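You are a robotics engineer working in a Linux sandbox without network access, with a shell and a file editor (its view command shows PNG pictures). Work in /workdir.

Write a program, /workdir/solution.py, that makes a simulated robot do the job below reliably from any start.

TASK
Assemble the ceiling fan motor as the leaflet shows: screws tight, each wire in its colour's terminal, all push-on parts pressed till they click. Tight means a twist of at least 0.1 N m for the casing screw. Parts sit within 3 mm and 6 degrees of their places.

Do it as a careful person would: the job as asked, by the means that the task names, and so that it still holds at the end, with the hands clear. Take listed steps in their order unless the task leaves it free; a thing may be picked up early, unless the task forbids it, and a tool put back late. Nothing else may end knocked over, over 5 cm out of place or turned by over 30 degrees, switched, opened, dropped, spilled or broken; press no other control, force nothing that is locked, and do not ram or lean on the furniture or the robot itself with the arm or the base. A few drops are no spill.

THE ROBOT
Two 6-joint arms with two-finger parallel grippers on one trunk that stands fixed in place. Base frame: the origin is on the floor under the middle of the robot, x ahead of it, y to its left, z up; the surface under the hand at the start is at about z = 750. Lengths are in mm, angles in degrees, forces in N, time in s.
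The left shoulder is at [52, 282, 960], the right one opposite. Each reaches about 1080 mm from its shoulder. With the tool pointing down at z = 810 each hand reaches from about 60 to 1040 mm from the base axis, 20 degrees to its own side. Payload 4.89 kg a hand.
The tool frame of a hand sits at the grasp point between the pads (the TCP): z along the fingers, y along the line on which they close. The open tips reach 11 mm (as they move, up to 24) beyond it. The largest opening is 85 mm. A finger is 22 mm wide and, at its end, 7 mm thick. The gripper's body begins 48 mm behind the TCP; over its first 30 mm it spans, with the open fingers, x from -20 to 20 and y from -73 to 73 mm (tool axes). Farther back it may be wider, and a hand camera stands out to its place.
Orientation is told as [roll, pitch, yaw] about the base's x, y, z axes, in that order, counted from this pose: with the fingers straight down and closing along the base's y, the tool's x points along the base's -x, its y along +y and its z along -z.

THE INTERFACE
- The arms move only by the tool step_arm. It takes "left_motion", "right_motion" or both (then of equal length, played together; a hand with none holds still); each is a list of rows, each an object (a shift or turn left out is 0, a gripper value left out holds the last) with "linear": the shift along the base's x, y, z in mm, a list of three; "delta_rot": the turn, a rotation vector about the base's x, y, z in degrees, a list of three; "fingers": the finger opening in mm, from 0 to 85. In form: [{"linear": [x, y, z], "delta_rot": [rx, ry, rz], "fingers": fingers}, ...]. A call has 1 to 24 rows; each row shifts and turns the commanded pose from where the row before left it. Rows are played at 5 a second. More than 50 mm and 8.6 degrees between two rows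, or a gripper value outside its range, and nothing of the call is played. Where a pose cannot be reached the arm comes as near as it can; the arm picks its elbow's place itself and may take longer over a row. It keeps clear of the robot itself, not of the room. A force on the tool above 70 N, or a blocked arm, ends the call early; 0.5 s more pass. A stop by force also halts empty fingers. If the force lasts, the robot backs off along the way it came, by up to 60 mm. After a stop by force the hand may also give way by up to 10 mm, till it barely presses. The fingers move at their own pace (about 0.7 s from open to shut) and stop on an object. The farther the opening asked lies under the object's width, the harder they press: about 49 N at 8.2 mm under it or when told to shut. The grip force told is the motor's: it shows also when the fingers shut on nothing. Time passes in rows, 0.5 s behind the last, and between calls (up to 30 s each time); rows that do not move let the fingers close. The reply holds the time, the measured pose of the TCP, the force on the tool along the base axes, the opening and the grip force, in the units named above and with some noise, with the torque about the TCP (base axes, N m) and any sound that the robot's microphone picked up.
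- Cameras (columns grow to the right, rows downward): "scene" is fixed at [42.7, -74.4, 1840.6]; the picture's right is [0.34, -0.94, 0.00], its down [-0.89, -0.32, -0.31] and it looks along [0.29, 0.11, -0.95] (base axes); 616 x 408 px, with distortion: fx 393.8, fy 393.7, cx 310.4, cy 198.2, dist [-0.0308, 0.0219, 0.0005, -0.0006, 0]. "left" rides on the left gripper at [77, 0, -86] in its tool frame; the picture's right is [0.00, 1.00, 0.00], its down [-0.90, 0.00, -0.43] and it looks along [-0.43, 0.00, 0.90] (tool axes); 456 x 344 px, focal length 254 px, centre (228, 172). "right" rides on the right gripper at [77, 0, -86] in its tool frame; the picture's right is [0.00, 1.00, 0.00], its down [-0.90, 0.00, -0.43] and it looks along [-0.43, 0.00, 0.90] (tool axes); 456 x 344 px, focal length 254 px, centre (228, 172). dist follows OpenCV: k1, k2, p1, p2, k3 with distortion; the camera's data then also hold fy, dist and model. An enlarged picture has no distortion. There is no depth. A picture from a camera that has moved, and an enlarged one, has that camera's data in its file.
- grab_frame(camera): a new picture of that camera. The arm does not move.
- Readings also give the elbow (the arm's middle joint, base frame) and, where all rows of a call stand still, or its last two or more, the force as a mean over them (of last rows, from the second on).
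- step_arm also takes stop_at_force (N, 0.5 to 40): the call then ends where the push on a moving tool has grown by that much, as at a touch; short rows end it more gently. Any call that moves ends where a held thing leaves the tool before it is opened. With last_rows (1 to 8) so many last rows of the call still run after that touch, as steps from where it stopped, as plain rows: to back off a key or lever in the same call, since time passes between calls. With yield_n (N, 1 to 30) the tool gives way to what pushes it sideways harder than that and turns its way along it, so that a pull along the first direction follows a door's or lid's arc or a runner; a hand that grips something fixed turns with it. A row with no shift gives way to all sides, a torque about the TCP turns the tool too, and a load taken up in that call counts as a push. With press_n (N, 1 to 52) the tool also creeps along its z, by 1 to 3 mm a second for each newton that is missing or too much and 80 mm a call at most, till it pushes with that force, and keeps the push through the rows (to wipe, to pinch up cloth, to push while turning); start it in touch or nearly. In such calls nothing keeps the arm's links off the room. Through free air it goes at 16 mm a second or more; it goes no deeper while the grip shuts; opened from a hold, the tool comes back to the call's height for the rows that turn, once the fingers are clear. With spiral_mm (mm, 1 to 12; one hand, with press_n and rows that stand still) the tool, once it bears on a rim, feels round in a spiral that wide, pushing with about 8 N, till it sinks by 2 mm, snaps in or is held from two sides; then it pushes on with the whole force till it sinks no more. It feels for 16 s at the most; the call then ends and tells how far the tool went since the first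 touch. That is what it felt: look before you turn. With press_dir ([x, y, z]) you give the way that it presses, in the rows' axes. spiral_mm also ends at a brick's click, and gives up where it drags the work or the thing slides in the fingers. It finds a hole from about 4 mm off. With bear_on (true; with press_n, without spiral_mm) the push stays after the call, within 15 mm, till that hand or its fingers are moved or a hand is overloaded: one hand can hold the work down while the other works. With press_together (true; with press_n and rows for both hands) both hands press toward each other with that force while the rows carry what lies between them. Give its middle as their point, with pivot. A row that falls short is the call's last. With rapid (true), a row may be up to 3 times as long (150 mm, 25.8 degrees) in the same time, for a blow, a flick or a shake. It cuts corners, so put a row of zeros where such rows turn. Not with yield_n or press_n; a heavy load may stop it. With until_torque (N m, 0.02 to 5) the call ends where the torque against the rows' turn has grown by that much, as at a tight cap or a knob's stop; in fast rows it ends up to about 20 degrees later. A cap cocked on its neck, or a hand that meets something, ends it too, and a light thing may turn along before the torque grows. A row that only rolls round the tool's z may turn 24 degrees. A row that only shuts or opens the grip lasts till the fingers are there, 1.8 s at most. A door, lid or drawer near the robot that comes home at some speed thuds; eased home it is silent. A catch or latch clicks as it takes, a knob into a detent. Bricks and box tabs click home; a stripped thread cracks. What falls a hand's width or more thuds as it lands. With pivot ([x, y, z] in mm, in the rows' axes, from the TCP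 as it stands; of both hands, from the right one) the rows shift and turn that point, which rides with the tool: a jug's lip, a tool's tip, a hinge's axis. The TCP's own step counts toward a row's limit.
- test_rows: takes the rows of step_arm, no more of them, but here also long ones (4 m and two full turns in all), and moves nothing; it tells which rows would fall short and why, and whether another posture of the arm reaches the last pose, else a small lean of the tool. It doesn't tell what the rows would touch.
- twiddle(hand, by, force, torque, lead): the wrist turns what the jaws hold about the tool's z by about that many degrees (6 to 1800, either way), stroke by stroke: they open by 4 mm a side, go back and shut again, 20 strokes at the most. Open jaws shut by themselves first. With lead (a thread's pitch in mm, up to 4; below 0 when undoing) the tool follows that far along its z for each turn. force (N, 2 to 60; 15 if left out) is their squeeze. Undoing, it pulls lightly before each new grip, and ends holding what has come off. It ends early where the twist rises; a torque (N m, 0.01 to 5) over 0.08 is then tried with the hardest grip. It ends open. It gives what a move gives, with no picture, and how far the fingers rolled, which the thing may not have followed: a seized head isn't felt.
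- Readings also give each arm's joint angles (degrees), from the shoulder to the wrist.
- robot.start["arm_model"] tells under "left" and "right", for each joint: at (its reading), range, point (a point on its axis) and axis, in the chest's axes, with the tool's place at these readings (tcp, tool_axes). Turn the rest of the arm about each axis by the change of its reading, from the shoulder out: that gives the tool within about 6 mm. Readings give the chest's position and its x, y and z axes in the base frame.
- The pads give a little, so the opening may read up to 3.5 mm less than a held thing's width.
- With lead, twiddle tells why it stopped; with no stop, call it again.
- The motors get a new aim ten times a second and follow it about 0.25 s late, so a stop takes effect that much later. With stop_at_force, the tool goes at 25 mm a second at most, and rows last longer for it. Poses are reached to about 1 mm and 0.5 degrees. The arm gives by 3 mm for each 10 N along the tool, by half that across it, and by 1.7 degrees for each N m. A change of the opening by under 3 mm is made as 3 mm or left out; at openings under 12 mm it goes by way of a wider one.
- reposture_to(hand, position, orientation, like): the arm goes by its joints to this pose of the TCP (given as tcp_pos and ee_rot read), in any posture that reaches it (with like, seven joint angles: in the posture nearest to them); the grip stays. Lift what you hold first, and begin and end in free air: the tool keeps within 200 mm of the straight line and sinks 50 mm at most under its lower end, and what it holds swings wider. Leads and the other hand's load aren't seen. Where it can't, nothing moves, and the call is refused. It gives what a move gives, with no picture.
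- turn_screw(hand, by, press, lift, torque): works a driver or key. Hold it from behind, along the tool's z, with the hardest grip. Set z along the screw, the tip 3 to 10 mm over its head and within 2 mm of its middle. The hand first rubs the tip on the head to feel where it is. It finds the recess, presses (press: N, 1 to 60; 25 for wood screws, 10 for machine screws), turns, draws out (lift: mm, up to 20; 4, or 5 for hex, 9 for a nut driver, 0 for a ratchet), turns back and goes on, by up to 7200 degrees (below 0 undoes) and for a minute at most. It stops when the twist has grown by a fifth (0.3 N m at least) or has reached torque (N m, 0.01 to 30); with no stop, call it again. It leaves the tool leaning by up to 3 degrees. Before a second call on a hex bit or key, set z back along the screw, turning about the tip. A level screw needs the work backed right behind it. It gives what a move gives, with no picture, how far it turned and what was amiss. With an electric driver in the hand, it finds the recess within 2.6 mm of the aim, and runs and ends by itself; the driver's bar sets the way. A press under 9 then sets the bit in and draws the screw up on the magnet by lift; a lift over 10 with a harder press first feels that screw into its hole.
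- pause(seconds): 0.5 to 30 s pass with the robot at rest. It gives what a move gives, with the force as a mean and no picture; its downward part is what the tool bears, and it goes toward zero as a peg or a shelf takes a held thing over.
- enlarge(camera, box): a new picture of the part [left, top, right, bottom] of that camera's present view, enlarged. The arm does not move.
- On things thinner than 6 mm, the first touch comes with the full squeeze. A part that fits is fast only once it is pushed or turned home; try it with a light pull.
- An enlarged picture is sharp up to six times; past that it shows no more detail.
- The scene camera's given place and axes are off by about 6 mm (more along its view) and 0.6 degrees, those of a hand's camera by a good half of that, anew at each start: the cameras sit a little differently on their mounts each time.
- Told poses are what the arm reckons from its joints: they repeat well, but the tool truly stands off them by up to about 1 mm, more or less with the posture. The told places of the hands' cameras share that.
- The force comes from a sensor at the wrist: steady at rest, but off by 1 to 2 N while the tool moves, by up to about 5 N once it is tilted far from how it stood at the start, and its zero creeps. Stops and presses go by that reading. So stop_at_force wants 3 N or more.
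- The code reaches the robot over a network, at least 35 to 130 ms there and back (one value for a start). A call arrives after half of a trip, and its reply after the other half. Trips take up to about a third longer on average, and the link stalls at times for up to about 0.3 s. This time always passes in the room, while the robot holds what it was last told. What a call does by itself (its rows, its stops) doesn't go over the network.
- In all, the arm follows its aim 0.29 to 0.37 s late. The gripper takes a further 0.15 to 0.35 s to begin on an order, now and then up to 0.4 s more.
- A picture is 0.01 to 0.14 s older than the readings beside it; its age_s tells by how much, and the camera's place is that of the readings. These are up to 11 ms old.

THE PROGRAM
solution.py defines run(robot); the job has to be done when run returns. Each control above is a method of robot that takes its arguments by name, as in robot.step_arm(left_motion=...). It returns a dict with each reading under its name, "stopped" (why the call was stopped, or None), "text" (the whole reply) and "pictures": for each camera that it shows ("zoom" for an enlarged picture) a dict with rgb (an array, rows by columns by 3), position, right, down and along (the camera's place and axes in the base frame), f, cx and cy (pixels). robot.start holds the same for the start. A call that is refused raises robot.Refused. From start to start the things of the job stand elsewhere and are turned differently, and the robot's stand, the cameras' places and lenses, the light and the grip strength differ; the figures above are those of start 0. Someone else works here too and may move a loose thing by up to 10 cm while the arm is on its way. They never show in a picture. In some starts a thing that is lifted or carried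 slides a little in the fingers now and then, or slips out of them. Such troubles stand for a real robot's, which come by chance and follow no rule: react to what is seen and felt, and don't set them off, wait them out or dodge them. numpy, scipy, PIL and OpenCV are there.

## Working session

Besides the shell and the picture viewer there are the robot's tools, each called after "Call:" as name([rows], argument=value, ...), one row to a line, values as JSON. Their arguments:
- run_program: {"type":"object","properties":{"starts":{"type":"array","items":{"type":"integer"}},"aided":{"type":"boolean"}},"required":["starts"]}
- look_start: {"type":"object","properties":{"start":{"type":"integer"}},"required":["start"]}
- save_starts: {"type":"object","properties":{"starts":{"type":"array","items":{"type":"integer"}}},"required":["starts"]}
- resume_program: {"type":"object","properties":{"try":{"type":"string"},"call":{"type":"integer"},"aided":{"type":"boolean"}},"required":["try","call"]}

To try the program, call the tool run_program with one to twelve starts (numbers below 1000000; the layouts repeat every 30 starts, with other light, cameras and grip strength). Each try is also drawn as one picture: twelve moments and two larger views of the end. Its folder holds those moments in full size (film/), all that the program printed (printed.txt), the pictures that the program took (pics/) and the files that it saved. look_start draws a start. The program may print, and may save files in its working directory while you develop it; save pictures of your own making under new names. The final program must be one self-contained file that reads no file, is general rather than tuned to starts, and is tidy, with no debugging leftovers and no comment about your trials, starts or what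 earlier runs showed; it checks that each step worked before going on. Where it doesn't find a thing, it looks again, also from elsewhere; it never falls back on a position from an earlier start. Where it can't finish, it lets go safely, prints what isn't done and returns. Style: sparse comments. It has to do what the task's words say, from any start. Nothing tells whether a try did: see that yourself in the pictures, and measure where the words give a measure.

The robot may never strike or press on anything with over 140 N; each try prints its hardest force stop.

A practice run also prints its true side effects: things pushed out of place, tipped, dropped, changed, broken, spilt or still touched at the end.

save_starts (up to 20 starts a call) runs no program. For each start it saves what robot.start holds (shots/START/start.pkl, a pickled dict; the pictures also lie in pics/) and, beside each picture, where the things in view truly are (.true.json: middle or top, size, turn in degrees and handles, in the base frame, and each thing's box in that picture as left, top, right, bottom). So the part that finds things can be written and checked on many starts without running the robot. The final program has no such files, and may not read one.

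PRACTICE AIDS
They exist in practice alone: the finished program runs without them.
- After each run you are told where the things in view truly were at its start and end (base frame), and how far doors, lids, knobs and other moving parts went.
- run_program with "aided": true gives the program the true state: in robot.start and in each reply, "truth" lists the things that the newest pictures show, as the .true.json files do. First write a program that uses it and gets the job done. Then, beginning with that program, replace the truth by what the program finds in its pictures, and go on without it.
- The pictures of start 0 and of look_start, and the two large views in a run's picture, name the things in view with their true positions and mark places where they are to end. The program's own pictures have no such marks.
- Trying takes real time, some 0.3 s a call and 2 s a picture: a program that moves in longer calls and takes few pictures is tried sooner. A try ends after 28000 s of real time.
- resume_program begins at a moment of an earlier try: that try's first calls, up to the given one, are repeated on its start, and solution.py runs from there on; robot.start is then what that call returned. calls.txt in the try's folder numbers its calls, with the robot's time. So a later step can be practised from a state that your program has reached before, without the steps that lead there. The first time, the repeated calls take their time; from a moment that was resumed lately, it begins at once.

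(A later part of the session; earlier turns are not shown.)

```bash
cd /workdir && cat dev/parts.py dev/arm.py
```

```text
@dataclass(eq=False)
class Part:
    """A thing's looks and measures in its own axes: z up as it is fitted, from -foot to top."""

    name: str
    shape: Callable
    radius: float
    top: float = 0.0
    foot: float = 0.0
    colour: str = None
    flesh: np.ndarray = None  # points that show the colour
    texture: Callable = None  # a shape of edges whose direction alone is sure
    period: float = 0.0  # the turn after which it looks the same; 0 if it is round
    rests: tuple = ()  # the ways it may lie: tilt, and height of its origin
    width: float = 0.0  # between the pads
    depth: float = 0.0  # of the finger tips below its top
    aside: float = 0.0  # of its axis from the pads' middle, along the tool's x
    waist: tuple = ()  # where along it the pads go when it lies, and its width there
    squeeze: float = 99.0  # how far under its width the fingers are sent
    sure: float = 0.56  # the likeness from which on it counts as found

    @property
    def extent(self):
        return max(self.radius, self.top, self.foot)

    @property
    def grain(self):
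        return 0.3 + self.extent / 110

    def reaches(self, *sizes):
        return np.array(sizes) * (0.6 + self.extent / 70)

    def turns(self, tilt, grain):
        lever = self.radius if self.period else max(self.top, self.foot, self.radius) * np.sin(np.radians(tilt))
        period = self.period if self.period and not tilt else 360
        return np.linspace(0, period, max(1, int(np.radians(period) * lever / (2.6 * grain))), endpoint=False)


TABLE_DROP, TABLE_FRONT = 12.0, -235.0
BOLT_CIRCLE = 87.0
CUP_AT = vec(0, 34, 0)
TERMINAL_AT = {"red": vec(-16, -30, 0), "blue": vec(0, -30, 0), "black": vec(16, -30, 0)}
SLOTS = thrice(rim(3.7, 0, 12, (0, 180), (BOLT_CIRCLE, 2.5)), rim(3.7, 0, 12, (180, 360), (BOLT_CIRCLE, -2.5)))
SHAFT = turned((6.35, 97.8), (7.95, 95.8), (7.95, 3.3), (12.25, 3.3), (12.25, 0), step=2)


def thread(eye):
    return np.vstack([rim(2.85, z, 3, (bearing(eye) - 45, bearing(eye) + 45)) for z in range(-9, 4)])


def round_shaft(part):
    """The part without the edges that the shaft hides."""
    def shape(eye):
        edges, toward = part.shape(eye), heading(bearing(eye))
        return edges[(edges[:, :3] @ toward > 0) | (np.abs(edges[:, :3] @ np.cross(UP, toward)) > 9)]

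    return replace(part, shape=shape)


SHAFT_TOP = Part("shaft", turned((6.35, 0), (7.95, -2), (7.95, -14), step=0.7), 8, foot=14)
SCREW_HOLE = Part("screw hole", rims((2.65, 0)), 2.7)
SCREW_HEAD = Part("screw head", turned((4.45, 0), (5.5, -1.5), (5.5, -4.2), step=0.4), 5.5, foot=4.2)
BIT = Part("bit", turned((3, 15.5), (3, 4), (0.7, 0), step=0.5), 3, top=15.5, colour="black", flesh=line([0, 0, 3], [0, 0, 13]))
SEAT = Part("bearing seat", rims((19.0, 0), (17.1, 0)), 19)
CASING_RIM = Part(
    "casing rim", joined(rims((95.65, 19)), thrice(rim(7, 19, 20, at=(BOLT_CIRCLE, 0)), rim(2.65, 19, 12, at=(BOLT_CIRCLE, 0)))),
    96, top=19, foot=11, period=120)
LOWER_CASING = replace(CASING_RIM, name="lower casing", shape=joined(CASING_RIM.shape, SEAT.shape, rims((75.2, 3), (64.6, -1))))
RED_BEARING = Part("red bearing", rims((15.55, 0), (13.47, 0), (8.68, 0), (6.6, 0), (5.9, -0.75)), 16, foot=10,
                   colour="red", flesh=rim(11, 0, 12), width=32, depth=5)
BLUE_BEARING = Part("blue bearing", rims((17.05, 0), (15, 0), (11.07, 0), (9, 0), (8.3, -0.8)), 17.5, foot=11,
                    colour="blue", flesh=rim(13, 0, 12), width=35, depth=5)
ROTOR = Part("rotor", rims((72.15, 0), (64.6, 0), (74.35, -4), (62.4, -3.5)), 74.4, foot=20.5,
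             colour="grey", flesh=rim(68.5, 0, 24), width=12.4, depth=16)
STATOR = Part("stator", joined(rims((61.1, 0), (55.9, 1), (44.2, 1), (6.35, 97.8)), SHAFT), 61, top=97.8, foot=23.2,
              colour="copper", flesh=rim(50, 1, 40), rests=((10.5, 21),), width=16, depth=45, sure=0.44)
SPACER = Part("spacer", joined(turned((11.4, 8.5), (11.4, -8.5)), lambda eye: rim(9.03, np.sign(eye[2]) * 8.5)), 11.4,
              top=8.5, foot=8.5, colour="brass", flesh=rim(10.2, 7, 12), rests=((90, 11.4),), width=22.8, depth=5,
              waist=(-10.5, 22.8))
UPPER_CASING = Part(
    "upper casing", joined(rims((101.25, 0), (56.9, 25.9), (21.82, 38.5), (18.13, 39.15), (9.04, 32.3)), SLOTS),
    101.3, top=39.2, foot=4.3, colour="black", flesh=rim(45, 28, 24), period=120, width=43.5, depth=8)
SCREW = Part("screw", turned((4.45, 9.6), (5.5, 8.2), (5.5, 5.4), (2.9, 5.4), (2.9, -9.2), (2.2, -10.4), step=0.6),
             5.5, top=9.6, foot=10.4, colour="grey", flesh=line([0, 0, -8], [0, 0, 9], 8), texture=thread,
             rests=((80, 0), (55, 4), (30, 4), (180, 6)), width=11, depth=4.8, aside=-4, waist=(-9.5, 5.7), sure=0.58)
COLLAR = Part("stop collar", rims((13, -0.6), (8.95, 0), (8.27, -1.2)), 13, foot=10,
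              colour="grey", flesh=rim(11, 0, 12), width=25.5, depth=8)
HOLDER = Part(
    "terminal holder", fixed(rim(11.8, 0, 40), rim(8.07, 0, 30), *[rim(r, -0.2, 50, at=CUP_AT) for r in (16.6, 15.1)],
                             *[rim(r, -0.45, int(4 * r), at=at) for at in TERMINAL_AT.values() for r in (6.7, 3.23)],
                             frame((-24, -37), (24, -23), -1.15)),
    51, foot=18, colour="blue", flesh=rim(4.5, 0, 8, at=TERMINAL_AT["blue"]), period=360, width=23.5, depth=13)
CAPACITOR = Part("capacitor", turned((13.55, 23), (13.55, -21.1), (11.45, -23), step=1.5), 13.6, top=23, foot=23,
                 colour="grey", flesh=line([0, 0, -20], [0, 0, 20], 8), rests=((90, 13.5),), width=27, depth=17,
                 waist=(-9, 27), sure=0.5)
WIRES = {
    colour: Part(f"{colour} wire", turned((1.4, 38.7), (1.4, 0), (2.83, 0), (3.6, -0.6), (3.6, -18), step=0.8), 3.6,
                 top=38.7, foot=28, colour=colour, flesh=np.vstack([rim(2.3, z, 4) for z in (-11, -6, -1)]), rests=((90, 3.6),),
                 width=7.3, depth=49, waist=(-24, 7.3))
    for colour in TERMINAL_AT}
CAP = Part("rubber cap", turned((10, 0), (11.95, -2.2), (12, -17)), 12, foot=17,
           colour="black", flesh=rim(10, -3, 12), rests=((90, 12),), width=24, depth=7, waist=(-21, 24), squeeze=3.5)
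DRIVER = Part(
    "screwdriver", turned((6, 102), (12.2, 98.5), (15.6, 92), (15.8, 89), (15.8, 44), (14, 34), (12.2, 24.5), (12.6, 10),
                          (12.1, 3), (7, 0), (3, 0), (3, -86.5), (3, -98), (0.7, -102), step=2, bands=(89, 24.5, -86.5)),
    16, top=102, foot=102, colour="red", flesh=line([0, 0, 4], [0, 0, 20], 6), rests=((85.5, 11),), width=31.5,
    depth=48, waist=(16, 24.8), sure=0.44)

# The most distinctive first: each one found rules out its place for the rest.
PARTS = [BLUE_BEARING, RED_BEARING, HOLDER, UPPER_CASING, STATOR, DRIVER, ROTOR, COLLAR, CAPACITOR, CAP, SPACER,
         *WIRES.values(), SCREW]


def postures(part):
    return ((0, part.foot), *part.rests)


def leanings(part):
    """The rotations by which a fallen part may lean on something."""
    steepest = 125 if part.rests else np.degrees(np.arctan2(35, part.radius))
    ways = 16 if part.period else 24 + min(part.extent, 40) * 1.6
    return [turn(tilt * heading(way)) for tilt in np.arange(12, steepest, 12)
            for way in np.linspace(0, 360, int(ways * np.sin(np.radians(tilt))) + 3, endpoint=False)]


def outline(part, pose):
    """Upright cylinders that hold the part: top middle and radius."""
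    if part is STATOR:
        return [(pose.point(0, 0, 8), 63), (pose.point(0, 0, 50), 10), (pose.point(0, 0, part.top), 10)]
    if part is UPPER_CASING:
        return [(pose.at, 102), (pose.point(0, 0, 27), 79), (pose.point(0, 0, part.top), 22)]
    if part is HOLDER:
        return [(pose.at, 13), (pose.point(*CUP_AT), 17), *[(pose.point(*at), 10) for at in TERMINAL_AT.values()]]
    if pose.tilt < 20:
        return [(pose.point(0, 0, part.top), part.radius)]
    heights = np.linspace(-part.foot, part.top, int((part.top + part.foot) / max(part.radius, 6)) + 2)
    sizes = np.where((heights < -5) & (part is DRIVER), 5, part.radius)
    inward = np.clip(heights, 0.5 * sizes - part.foot, part.top - 0.5 * sizes)
    return [(pose.point(0, 0, z) + size * UP, size) for z, size in zip(inward, sizes)]


def open_ground(view, board, cylinders):
    """Where the view shows the table or the board rather than one of the cylinders."""
    def paint(points, value):
        cv2.fillConvexPoly(mask, cv2.convexHull(np.clip(view.project(points), -5e3, 5e3).astype(np.int32)), value)

    mask = np.zeros(view.rgb.shape[:2], np.float32)
    below = board.local(view.eye)
    paint([board.point(np.clip(below[0] + x, TABLE_FRONT + 4, 260), np.clip(below[1] + y, -580, 580), -TABLE_DROP)
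           for x in (-300, 300) for y in (-400, 400)], 1.0)
    for top, radius in cylinders:
        if flat(top - view.eye) < 500:
            paint(np.vstack([rim(radius + 2, z, 16, at=top)[:, :3] for z in (board.at[2], top[2])]), 0.0)
    return mask


def spot(part, views, board, cylinders):
    """Places in far views that look like the part, the likeliest first."""
    grain = max(0.9, part.extent / 30)
    knots = []
    for view in views:
        scale = view.f / (view.eye[2] - board.at[2])
        window = (int(2 * min(part.extent, 3 * part.radius) * scale) + 1,) * 2
        ground = open_ground(view, board, cylinders)
        a, b = [wave * ground for wave in edge_field(view.blurred(0.5 * grain * scale))]
        roundness = cv2.blur(np.hypot(a, b), window) - np.hypot(cv2.blur(a, window), cv2.blur(b, window))
        interest = roundness * np.minimum(cv2.blur(view.mask(part.colour) * ground, window), 0.15) * ground
        for _ in range(12):
            _, value, _, pixel = cv2.minMaxLoc(interest)
            cv2.circle(interest, pixel, int(0.7 * window[0]), 0.0, -1)
            knots.append((value, view, pixel))
    found = []
    for value, view, pixel in sorted(knots, key=lambda knot: -knot[0])[:36 if part.colour == "grey" else 12]:
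        for tilt, height in postures(part) if value > 0 else ():
            guess = Pose(view.on_level(pixel, board.at[2] + height), turn_y(tilt))
            found.append(search(part, guess, view, 0.8 * part.extent + 3, grain, turns=part.turns(tilt, grain)))
    places = []
    for pose, score in sorted(found, key=lambda entry: -entry[1]):
        if score > 0.2 and board.local(pose.at)[0] > TABLE_FRONT + 2 and all(flat(pose.at - other.at) > 0.7 * part.extent + 8 for other, _ in places):
            places.append((pose, score))
    return places


def crossing(part, guess, views, radius):
    """Where the lines of sight to the part meet, and how well it matched in the worst view."""
    normal, moment, scores = np.zeros((3, 3)), np.zeros(3), []
    for view in views:
        seen, score = search(part, guess, view, radius, part.grain, normal=unit(view.eye - guess.at) if part is BIT else UP)
        sight = unit(seen.at - view.eye)
        across = np.eye(3) - np.outer(sight, sight)
        normal, moment, scores = normal + across, moment + across @ view.eye, scores + [score]
    return np.linalg.solve(normal + 1e-3 * np.eye(3), moment + 1e-3 * guess.at), min(scores)


def pin_down(part, guess, views, radius=5.0, play=2.0):
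    """The part's pose from two views and a guess that is good to radius (mm) and play (degrees); and the fit's quality."""
    spin = play if part.period or guess.tilt > 5 else 0.01
    start = Pose(crossing(part, guess, views, radius)[0], guess.axes)
    return fit_pose(part.shape, start, views, (2, 2, 3, play, play, spin), part.reaches(2.0, 1.2, 0.7, 0.5))


def weakest_side(part, pose, view):
    """How well the picture's edges run with the part's, in the direction where they do so least."""
    pixels, normals = trace(view, pose.edges(part.shape(pose.local(view.eye))))
    angle = 2 * np.arctan2(normals[:, 1], normals[:, 0])
    cosine, sine = [view.sample(wave, pixels) for wave in edge_field(view.blurred(0.5 * part.grain * view.scale(pose.at)))]
    weights = np.maximum(np.cos(angle - np.radians(np.arange(0, 360, 45))[:, None]), 0)
    weights = weights[weights.mean(1) > 0.1]
    return (weights @ (cosine * np.cos(angle) + sine * np.sin(angle)) / weights.sum(1)).min()


def likeness(part, pose, views, share):
    """A fit's merit: its edges' direction and place, and the colour in the view with the least glare."""
    if part.extent < 1.8 * part.radius:
        direction = np.mean([weakest_side(part, pose, view) for view in views])
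    else:
        direction = np.mean([search(replace(part, colour=None), pose, view, 0, part.grain)[1] for view in views])
    cover = max(view.sample(view.mask(part.colour), view.project(pose.edges(part.flesh)[:, :3])).mean()
                for view in views) if part.colour else 1
    return float((direction + share) / 2 * min(1, 0.2 + 1.6 * cover))


def identify(part, views, near, level, radius, slopes=()):
    """The part's pose in two close views, and how well it matches. It may lie any way on about that level,
    or be tipped by one of the slopes (rotations)."""
    grain = 0.35 + part.extent / 70
    sight = unit(near - views[0].eye)
    level_guesses, tipped_guesses = [], []
    for tilt, height in postures(part):
        plane = Pose(near + sight * (level + height - near[2]) / sight[2])
        sheets = [Sheet(view, part, plane, radius + 6, grain) for view in views]
        for slope in (None, *slopes) if not tilt else (None,):
            for angle in np.arange(0, 120, 1.5) if part.period == 120 else part.turns(tilt, grain):
                axes = turn_z(angle) @ turn_y(tilt)
                pose = Pose(plane.at, axes if slope is None else slope @ axes)
                hits = [sheet.best(pose, radius + 6 * i) for i, sheet in enumerate(sheets)]
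                (level_guesses if slope is None else tipped_guesses).append((hits[0][1] + hits[1][1], hits[0][0]))
    fits = []
    for guesses in (level_guesses, tipped_guesses):
        for _, pose in sorted(guesses, key=lambda guess: -guess[0])[:6]:
            for reach in (12, 2):
                pose, share = pin_down(part, pose, views, reach, 8 if pose.tilt > 5 else 2)
            fits.append((pose, likeness(part, pose, views, share) - 0.03 * (guesses is tipped_guesses)))
    return max(fits, key=lambda fit: fit[1])


ARM_BASE = vec(60, 420, 0)
CAMERA_AT = vec(77, 0, -86)
CAMERA_LEAN = 25.55
CAMERA_AXES = np.array([[0, 1, 0], turn_y(-CAMERA_LEAN) @ [-1, 0, 0], turn_y(-CAMERA_LEAN) @ [0, 0, 1]]).T


class Trouble(Exception):
    """A step did not work out and may be tried again."""


class Miss(Trouble):
    """A trouble that leaves the held thing well in the hand."""


class Stuck(Exception):
    """The job cannot go on."""


def tool(yaw=0.0, lean=0.0):
    """Tool axes; with lean > 0 the fingers point forward (along yaw) and the camera's side is low."""
    return turn_z(yaw) @ turn_y(-lean) @ DOWNWARD


def swing_and_yaw(axes):
    swing = turn_onto(-UP, axes[:, 2])
    return rotvec(swing), bearing(-(swing.T @ axes)[:, 0])


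def between(a, b, t):
    """A tool pose on the way from a to b; the wrist unwinds rather than taking the short way round."""
    (swing0, yaw0), (swing1, yaw1) = swing_and_yaw(a.axes), swing_and_yaw(b.axes)
    return Pose(a.at + t * (b.at - a.at), turn(swing0 + t * (swing1 - swing0)) @ tool(yaw0 + t * (yaw1 - yaw0)))


def stages(a, b, pace):
    """Tool poses after a up to b, at most pace (mm) and one row's turn apart."""
    marks = [between(a, b, t).axes for t in np.linspace(0, 1, 5)]
    angle = 4 * max(np.linalg.norm(rotvec(q @ p.T)) for p, q in zip(marks, marks[1:]))
    count = int(np.ceil(max(np.linalg.norm(b.at - a.at) / pace, angle / 8.0) - 1e-3))
    return [between(a, b, (i + 1) / count) for i in range(count)]


def rows_through(poses, fingers=None):
    rows = [{} if a is b else {"linear": (b.at - a.at).tolist(), "delta_rot": rotvec(b.axes @ a.axes.T).tolist()}
            for a, b in zip(poses, poses[1:])]
    if fingers is not None:
        rows[0]["fingers"] = float(fingers)
    return rows


def tip_reach(opening):
    """How far the finger tips reach beyond the TCP."""
    return float(np.interp(opening, [0, 10, 22, 32, 42, 60, 72, 85], [24.1, 24.4, 24.1, 23.4, 22.4, 19.1, 15.8, 11]))


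class Link:
    """The robot and its latest reply."""

    def __init__(self, robot):
        self.robot, self.reply = robot, robot.start
        self.clicks = 0

    def call(self, name, **arguments):
        self.reply = getattr(self.robot, name)(**arguments)
        self.clicks += bool(re.search("heard:.*(snap|click)", self.reply["text"]))
        return self.reply


class Arm:
    def __init__(self, link, side):
        self.link, self.side = link, side
        self.sign = 1 if side == "left" else -1
        self.base = ARM_BASE * [1, self.sign, 1]
        self.mount, self.offset = np.zeros(6), np.zeros(3)
        self.load, self.held_width = None, 0.0

    def reading(self, name):
        return self.link.reply[f"{self.side}_{name}"]

    @property
    def pose(self):
        turned = Rotation.from_euler("xyz", self.reading("ee_rot"), degrees=True).as_matrix()
        return Pose(self.reading("tcp_pos") + self.offset, turned @ DOWNWARD)

    @property
    def yaw(self):
        return swing_and_yaw(self.pose.axes)[1]

    @property
    def opening(self):
        return float(self.reading("opening"))

    @property
    def wrist(self):
        return float(self.reading("joint angles")[-1])

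    @property
    def twist(self):
        return float(self.reading("ft_torque")[2])

    @property
    def bearing_down(self):
        return float(self.reading("force")[2])

    @property
    def gripping(self):
        return self.reading("gripper_force") > 2 and self.opening > max(1.0, 0.4 * self.held_width)

    @property
    def carried(self):
        return self.pose @ self.load.pose

    @property
    def holds_by_top(self):
        return self.load.pose.axis[2] < -0.7

    def cramped_at(self, point):
        """Whether the point lies close before the other arm's shoulder."""
        return point[0] < 330 and point[1] * self.sign < -100

    def play(self, rows, **options):
        return self.link.call("step_arm", **{f"{self.side}_motion": rows}, **options)

    def move(self, *goals, pace=45.0, fingers=None, rest=0, **options):
        """Moves through the goals; tells whether no call was stopped."""
        poses = [self.pose]
        for goal in goals:
            poses += stages(poses[-1], goal, pace)
        rows = rows_through(poses + poses[-1:] * max(rest, len(poses) == 1), fingers)
        return not any(self.play(rows[i:i + 24], **options)["stopped"] for i in range(0, len(rows), 24))

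    def shift(self, by, **options):
        return self.move(self.pose.shifted(by), **options)

    def settle(self, goal):
        for _ in range(2):
            if np.linalg.norm(self.pose.at - goal.at) > 0.45 or np.linalg.norm(rotvec(goal.axes @ self.pose.axes.T)) > 0.3:
                self.move(goal, pace=15, rest=1)

    def reaches(self, goals, fingers=None):
        poses = [self.pose]
        for goal in goals:
            poses += [between(poses[-1], goal, 0.5), goal]
        return "short" not in self.link.robot.test_rows(**{f"{self.side}_motion": rows_through(poses, fingers)})["text"]

    def roll(self, degrees, about=(0, 0, 0), pace=23.0, **options):
        """Turns the tool round its own z, through the point about (tool axes), counter-clockwise seen from above."""
        count = max(1, int(np.ceil(abs(degrees) / pace)))
        rows = [{"delta_rot": (-degrees / count * self.pose.axis).tolist()} for _ in range(count)]
        if np.any(about):
            options["pivot"] = (self.pose.axes @ vec(*about[:2], 0)).tolist()
        return self.play(rows + [{}] * 2, **options)

    def grip(self, opening):
        self.play([{"fingers": float(opening)}])

    def touch(self, goal, force=5.0, pace=2.0):
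        """Moves toward the goal until something is felt; tells whether it was."""
        return not self.move(goal, pace=pace, stop_at_force=force)

    def ease_off(self, gap):
        """Draws the tool back from a touch by about that much; so short a move may need a second go."""
        start = self.pose
        for extra in (0, 0.3, 0.6):
            left = gap + (self.pose.at - start.at) @ start.axis
            if left > 0.55:
                self.shift(-(left + extra) * start.axis)

    def press(self, force, rows=4, **options):
        return self.play([{}] * rows, press_n=force, **options)

    def picture(self):
        return View(self.link.robot.grab_frame(camera=self.side)["pictures"][self.side], self.mount, self.offset)

    def enlarged(self, middle, half_height):
        half = vec(456 / 344, 1) * np.clip(half_height, 24, 171)
        middle = np.clip(middle, half, vec(456, 344) - half)
        box = [float(v) for v in (*(middle - half), *(middle + half))]
        return View(self.link.robot.enlarge(camera=self.side, box=box)["pictures"]["zoom"], self.mount, self.offset)

    def close_up(self, point, height):
        """An enlarged picture that covers height (mm) around the point."""
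        local = turn(self.mount[3:]).T @ (CAMERA_AXES.T @ (self.pose.local(point) - CAMERA_AT) - self.mount[:3])
        distance = np.linalg.norm(local)
        return self.enlarged(vec(228, 172) + 253.5 * local[:2] / local[2], 127 * height * distance ** 0.5 / local[2] ** 1.5)


def viewpoint(point, distance, yaw=0.0, lean=0.0, slant=CAMERA_LEAN):
    """The tool pose that shows the point from that distance, slant degrees off the tool's axis."""
    axes = tool(yaw, lean)
    return Pose(point - axes @ (CAMERA_AT + distance * turn_y(-slant) @ UP), axes)
```

```bash
cd /workdir && cat dev/x10.py dev/x6.py dev/dbg.py dev/main.py dev/build.py dev/final.py dev/head.txt dev/d17.py dev/ll.sh dev/mv.py dev/t28.py
```

```text
def run(robot):
    j = Fitter(Spy(robot))
    rng = np.random.default_rng(int(robot.start['pictures']['scene']['rgb'].sum()) + SALT)
    armed = {'step': False, 'now': False}
    pick0, play0 = Worker.pick, Arm.play
    def pick(self, arm, thing, grasp):
        pick0(self, arm, thing, grasp)
        armed['now'], armed['step'] = armed['step'], False
    def play(self, rows, **options):
        if not (armed['now'] and self.load and len(rows) >= 6):
            return play0(self, rows, **options)
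        armed['now'] = False
        k = min(len(rows), int(rng.integers(3, 10)))
        rows = [dict(r) for r in rows[:k]]
        rows[k - 3]['fingers'] = max(13, self.opening + 8)
        note('DROP', self.load.part.name, k)
        play0(self, rows, **options)
        play0(self, [{'fingers': max(13, self.opening + 8)}] + [{}] * 3)
        if self.load.part.depth > 20: play0(self, [{'linear': [0, 0, 15]}] * 2)
        play0(self, [{'fingers': 0}])
        return {'stopped': 'dropped'}
    Worker.pick, Arm.play = pick, play
    steps = j.steps()
    steps[10:13] = [('driver', j.persist, j.hold, DRIVER)]
    for i, (name, step, *arguments) in enumerate(steps):
        try:
            armed['step'] = name != 'putting the screwdriver back' and (name != 'screw' or i == 8)
            note('STEP', i, name); step(*arguments); checkpoint(j, i + 1)
        except Exception as e:
            note('FAILED', repr(e), trace=not isinstance(e, Stuck)); print('FAILED', i, name, repr(e))
            armed['step'] = armed['now'] = False
            j.withdraw()
            j.link.robot.grab_frame(camera='scene')
            for t in SPY.truth: LOG.write(f"   truth {t['name']} {t['centre']} z{t['foot_top_z']} tilt {t['tilt']} yaw {t['yaw']}\n")
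            if name in ('stator', 'upper casing', 'terminal holder'): break
    note('DONE')
    j.withdraw()
SALT = 0


def run(robot):
    import traceback
    key = next((k for k in STATES if robot.start['t'] > 1 and abs(STATES[k][2] - robot.start['t']) < 1.5), None)
    j, first = (restore(robot, STATES[key]), STATES[key][3]) if key else (Fitter(Spy(robot)), 0)
    if not hasattr(j, 'turned'): j.turned = dict.fromkeys(SCREW_YAWS, 0.0)
    try:
        for i, (name, step, *arguments) in list(enumerate(j.steps()))[first:]:
            if i in SKIP.get(which(robot) if not key else key, ()): continue
            note('STEP', i, name); step(*arguments); checkpoint(j, i + 1)
        note('DONE')
    except Exception as e:
        note('FAILED', repr(e), trace=not isinstance(e, Stuck)); print('FAILED', i, name, repr(e))
        for arm in j.arms: note('view', views=[arm.picture()])
    j.withdraw()
SKIP = {}


import pickle, time, base64, zlib
LOG = open('log.txt', 'w', buffering=1)
SPY = None
def fmt(x):
    if isinstance(x, Pose): return f"<{x.at[0]:.1f},{x.at[1]:.1f},{x.at[2]:.1f} t{x.tilt:.1f} b{bearing(x.axis):.0f} y{x.yaw:.1f}>"
    if isinstance(x, np.ndarray): return '[' + ','.join(f'{v:.1f}' for v in x.ravel()) + ']'
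    if isinstance(x, (float, np.floating)): return f'{x:.2f}'
    if isinstance(x, (list, tuple)): return '(' + ' '.join(fmt(v) for v in x) + ')'
    return str(x)
def note(*a, views=(), part=None, pose=None, trace=False):
    if trace: import traceback; LOG.write(traceback.format_exc())
    LOG.write(f'#{SPY.n} t{SPY.t:.0f} ' + ' '.join(fmt(x) for x in a) + '\n')
    pose = pose or next((x for x in a[::-1] if isinstance(x, Pose)), None)
    ims = []
    for v in views:
        im = np.clip(v.rgb, 0, 255).astype(np.uint8).copy()
        if part is not None and pose is not None:
            for u, w in v.project(pose.edges(part.shape(pose.local(v.eye)))[:, :3]):
                x, y = int(round(u)), int(round(w))
                if 0 <= x < im.shape[1] - 1 and 0 <= y < im.shape[0] - 1: im[y:y + 2, x:x + 2] = (0, 255, 0)
        cv2.putText(im, f'{SPY.n} {a[0]}', (3, 14), 0, 0.5, (255, 255, 0), 1)
        ims.append(im)
    for i, im in enumerate(ims): cv2.imwrite(f'v{SPY.n:04d}_{i}.jpg', im[..., ::-1])
    if views:
        pickle.dump(dict(what=a[0], part=part and part.name, pose=pose and (pose.at, pose.axes), truth=SPY.truth, views=[dict(rgb=cv2.imencode('.png', v.rgb.astype(np.uint8))[1], eye=v.eye, axes=v.axes, f=v.f, centre=v.centre) for v in views]), open(f'd{SPY.n:04d}.pkl', 'wb'))
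        key = part and {'red bearing': 'red-sealed', 'blue bearing': 'blue-sealed', 'upper casing': 'upper', 'screw': 'casing screw', 'rubber cap': 'shaft cap', 'shaft': 'stator', 'screw hole': 'lower', 'screw head': 'casing screw', 'bit': 'driver', 'casing rim': 'lower', 'bearing seat': 'lower'}.get(part.name, part.name)
        for t in SPY.truth:
            if key and key in t['name']: LOG.write(f"   truth {t['name']} {t['centre']} z{t['foot_top_z']} tilt {t['tilt']} yaw {t['yaw']}\n".replace(', ', ',').replace('.0', ''))
class Spy:
    def __init__(s, robot, n=0):
        global SPY
        SPY = s; s.robot = robot; s.start = robot.start; s.Refused = robot.Refused; s.truth = []; s.n = n; s.t = 0
    def __getattr__(s, name):
        def f(**k):
            r = getattr(s.robot, name)(**k); s.n += 1; s.t = r.get('t', s.t)
            if r.get('pictures'): s.truth = r.get('truth', [])
            if name == 'test_rows':
                if 'short' in r['text']: LOG.write(f"  {s.n} test {list(k)[0][0]} {r['text'][:150]}\n")
            elif name not in ('enlarge', 'grab_frame'):
                h = k.get('hand') or ('left' if 'left_motion' in k else 'right')
                rows = k.get(h + '_motion', [])
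                extra = [l[:150] for l in r['text'].split('\n') if not l.startswith(('head pan', 'left_', 'right_', 'left joints', 'right joints', 'chest', 't:'))]
                opts = " ".join(f"{a}={b}" for a, b in k.items() if "motion" not in a and a not in ("hand", "pivot"))
                fin = ''.join(f" f={q['fingers']:.0f}" for q in rows if 'fingers' in q)
                LOG.write(f"  {s.n} {h[0].upper()}{len(rows) or name} {opts}{fin} p{r[h+'_tcp_pos']} r{r[h+'_ee_rot']} F{r[h+'_force']}{'T' + str(r[h+'_ft_torque']) if name == 'turn_screw' else ''} op{r[h+'_opening']} g{r[h+'_gripper_force']:.0f} ".replace(', ', ',') + ' '.join('TOUCH' if 'changed by as much' in e else e for e in extra) + '\n')
            return r
        return f
class _P(pickle.Pickler):
    def persistent_id(s, o):
        if isinstance(o, Part): return 'P' + o.name
        if isinstance(o, Link): return 'L'
    def reducer_override(s, o):
        return NotImplemented
def plain(o):
    if isinstance(o, Part): return ('Part', o.name)
    if isinstance(o, Link): return ('Link',)
    if isinstance(o, np.ndarray): return ('arr', o.tolist())
    if isinstance(o, (np.floating, np.integer, np.bool_)): return o.item()
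    if isinstance(o, dict): return ('dict', [(plain(k), plain(v)) for k, v in o.items()])
    if isinstance(o, (list, tuple)): return ('list', [plain(v) for v in o])
    if hasattr(o, '__dict__'):
        if id(o) in SEEN: return ('ref', SEEN[id(o)])
        SEEN[id(o)] = len(SEEN)
        return ('obj', type(o).__name__, SEEN[id(o)], plain(vars(o)))
    return o
def unplain(o, link):
    if not isinstance(o, tuple): return o
    if o[0] == 'Part': return next(p for p in PARTS + [SHAFT_TOP, LOWER_CASING, SCREW_HOLE] if p.name == o[1])
    if o[0] == 'Link': return link
    if o[0] == 'arr': return np.array(o[1], float)
    if o[0] == 'dict': return {unplain(k, link): unplain(v, link) for k, v in o[1]}
    if o[0] == 'list': return [unplain(v, link) for v in o[1]]
    if o[0] == 'ref': return SEEN[o[1]]
    x = SEEN[o[2]] = object.__new__(globals()[o[1]]); x.__dict__.update(unplain(o[3], link)); return x
SEEN = {}
def checkpoint(job, tag):
    SEEN.clear(); open(f'state{SPY.n:04d}.txt', 'w').write(repr((SPY.n, plain(job), SPY.t, tag)))
def restore(robot, state):
    SEEN.clear(); return unplain(state[1], Link(Spy(robot, state[0])))
def HOOK(*a): pass


def run(robot):
    fitter = Fitter(robot)
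    steps = fitter.steps()
    for index, (_, step, *arguments) in enumerate(steps):
        try:
            step(*arguments)
        except Stuck as reason:
            print(f"Stopped because {reason}. Not done: {', '.join(name for name, *_ in steps[index:])}.")
            break
    else:
        print("The motor is assembled.")
    fitter.withdraw()
import sys,glob
# build.py test.py [RUN_START:CALL ...]  -> solution.py
src=''.join(open(f'/workdir/dev/{f}.py').read() for f in ('core','parts','arm','setup','bench','work','job','dbg'))
src+='\nSTATES={}\n'
for a in sys.argv[2:]:
    run,call=a.split(':'); r,s=run.split('_')
    src+=f"STATES[{a!r}]={open(f'/workdir/runs/{int(r):03d}_start{s}/state{int(call):04d}.txt').read()}\n"
import pickle
src+='STARTS='+repr({s:pickle.load(open(f'/workdir/shots/{s}/start.pkl','rb'))['left_tcp_pos'] for s in range(20)})+'''
def which(robot): return min(STARTS,key=lambda s:np.linalg.norm(np.subtract(STARTS[s],robot.start['left_tcp_pos'])))
'''
src+=open('/workdir/dev/'+sys.argv[1]).read()
compile(src,'solution.py','exec')
open('/workdir/solution.py','w').write(src)
import re,ast
src=''.join(open(f'/workdir/dev/{f}.py').read() for f in ('core','parts','arm','setup','bench','work','job','main'))
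src=re.sub(r'^ *note\(.*\)\n','',src,flags=re.M)
src=open('/workdir/dev/head.txt').read()+src
assert 'note(' not in src
ast.parse(src)
open('/workdir/solution.py','w').write(src)
print(len(src.split('\n')),'lines; longest',max(map(len,src.split('\n'))))
"""Assembles the ceiling fan motor with both arms.

The hand cameras find each part by its edges. A part that lies is stood up by passing it from hand to hand; then it is
guided into its place by touch and checked by its click, its height or a second look.
"""

# survey views of a run: loads pics + state
import pickle,glob,cv2,sys,json
exec(open('/workdir/dev/util.py').read())
for f in ('core','parts','arm','setup','bench'): exec(open(f'/workdir/dev/{f}.py').read())
def runpics(run,s):
    d=f'/workdir/runs/{run:03d}_start{s}'; out=[]
    for f in sorted(glob.glob(d+'/pics/*.png'),key=lambda f:int(f.split('/')[-1].split('_')[0])):
        if f.split('/')[-1].startswith('000'): continue
        p=json.load(open(f[:-4]+'.json')); p['file']=f; out.append(p)
    return out
exec(open('/workdir/dev/dbg.py').read().replace("open('log.txt', 'w', buffering=1)","None"))
class Fitter: pass
def state(run,s,i=0):
    f=sorted(glob.glob(f'/workdir/runs/{run:03d}_start{s}/state*.txt'))[i]
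    SEEN.clear(); return unplain(eval(open(f).read())[1],None)
def survey(run,s):
    j=state(run,s); P=runpics(run,s); views=[]
    for i,p in enumerate(P[:40]):
        if round(p['f'])==254 and i>0 and round(P[i+1]['f'])>400 and len(views)<12:
            arm=j.left if 'left' in p['file'] else j.right
            for q in P[i:i+3]:
                q['rgb']=np.array(Image.open(q['file']).convert('RGB')); views.append(View(q,arm.mount,arm.offset))
    return j,views
def shot(f):
    d=pickle.load(open(f,'rb')); vs=[]
    for q in d['views']:
        rgb=cv2.imdecode(q['rgb'],1)
        v=View(dict(rgb=rgb,position=q['eye'],right=q['axes'][:,0],down=q['axes'][:,1],along=q['axes'][:,2],f=q['f'],cx=q['centre'][0]+.5,cy=q['centre'][1]+.5)); vs.append(v)
    d['views']=vs; d['pose']=d['pose'] and Pose(*d['pose']); d['file']=f
    return d
def shots(pattern,what,part):
    import re,os
    for lg in sorted(glob.glob(f'/workdir/runs/{pattern}/log.txt')):
        for l in open(lg):
            m=re.match(rf'#(\d+) t\d+ ({what}) ({part})',l)
            f=m and os.path.dirname(lg)+f'/d{int(m[1]):04d}.pkl'
            if m and os.path.exists(f): yield shot(f)
def draw(view,shape,pose,im=None):
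    im=np.clip(view.rgb,0,255).astype(np.uint8).copy() if im is None else im
    for u,w in view.project(pose.edges(shape(pose.local(view.eye)))[:,:3]):
        x,y=int(round(u)),int(round(w))
        if 0<=x<im.shape[1]-1 and 0<=y<im.shape[0]-1: im[y:y+2,x:x+2]=(0,255,0)
    return im
def sheet(ims,cols=4,sc=1.0):
    w,h=int(457*sc),int(345*sc); M=Image.new('RGB',(w*cols,h*((len(ims)+cols-1)//cols)))
    for k,i in enumerate(ims): M.paste(Image.fromarray(i).resize((w,h),Image.LANCZOS),((k%cols)*w,(k//cols)*h))
    M.save('/workdir/m.png')
#!/bin/bash
# ll.sh RUN_START first last [width]: log slice
d=$(printf "/workdir/runs/%03d_start%s" ${1%_*} ${1#*_})
awk -v a=$2 -v b=$3 '{n=$1; sub("#","",n); if (n ~ /^[0-9]+$/) cur=n+0; if (cur>=a && cur<=b) print}' $d/log.txt | grep -v CHECKPOINT | cut -c1-${4:-170}
import sys,glob
from PIL import Image
# mv.py RUN scale cols start:call ...
r=int(sys.argv[1]); sc=float(sys.argv[2]); cols=int(sys.argv[3]); ims=[]
for a in sys.argv[4:]:
    s,c=a.split(':'); ims+=[Image.open(f) for f in sorted(glob.glob(f'/workdir/runs/{r:03d}_start{s}/v{int(c):04d}_*.jpg'))]
w,h=int(457*sc),int(345*sc)
M=Image.new('RGB',(w*cols,h*((len(ims)+cols-1)//cols)))
for k,i in enumerate(ims): M.paste(i.resize((w,h),Image.LANCZOS),((k%cols)*w,(k//cols)*h))
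M.save('/workdir/m.png')
exec(open('/workdir/dev/d17.py').read())
import time,random
byname={p.name:p for p in PARTS}
jobs=[]
for lg in sorted(glob.glob('/workdir/runs/03[268]_start*/log.txt')):
    for l in open(lg):
        m=re.match(r'#(\d+) t\d+ inspect ([a-z ]+) (left|right) <.*> ([\d.]+)',l)
        if m and 0.2<float(m[4])<byname[m[2]].sure: jobs.append((lg[:-7]+f'd{int(m[1]):04d}.pkl',float(m[4]),m[2]))
random.seed(1); random.shuffle(jobs)
import collections; n=collections.Counter()
for f,s0,name in jobs[int(sys.argv[1])::2]:
    n[name]+=1
    if n[name]>5: continue
    d=shot(f); part=byname[name]; v=d['views']; t=time.process_time()
    # aim point = crossing of the two optical axes
    N=sum(np.eye(3)-np.outer(x.axes[:,2],x.axes[:,2]) for x in v)
    c=[unit(x.on_level(np.array(x.rgb.shape[1::-1])/2,700)-x.eye) for x in v]
    N=[np.eye(3)-np.outer(a,a) for a in c]; near=np.linalg.solve(sum(N),sum(a@x.eye for a,x in zip(N,v)))
    size=2.1*part.extent+28
    pose,score=identify(part,v,near,762,12+.1*size,leanings(part))
    print(f[14:],name,s0,'->',round(score,2),pose.at.round(),round(pose.tilt),'ACCEPT'*(score>part.sure+.04),len(leanings(part)),round(time.process_time()-t),flush=True)
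```

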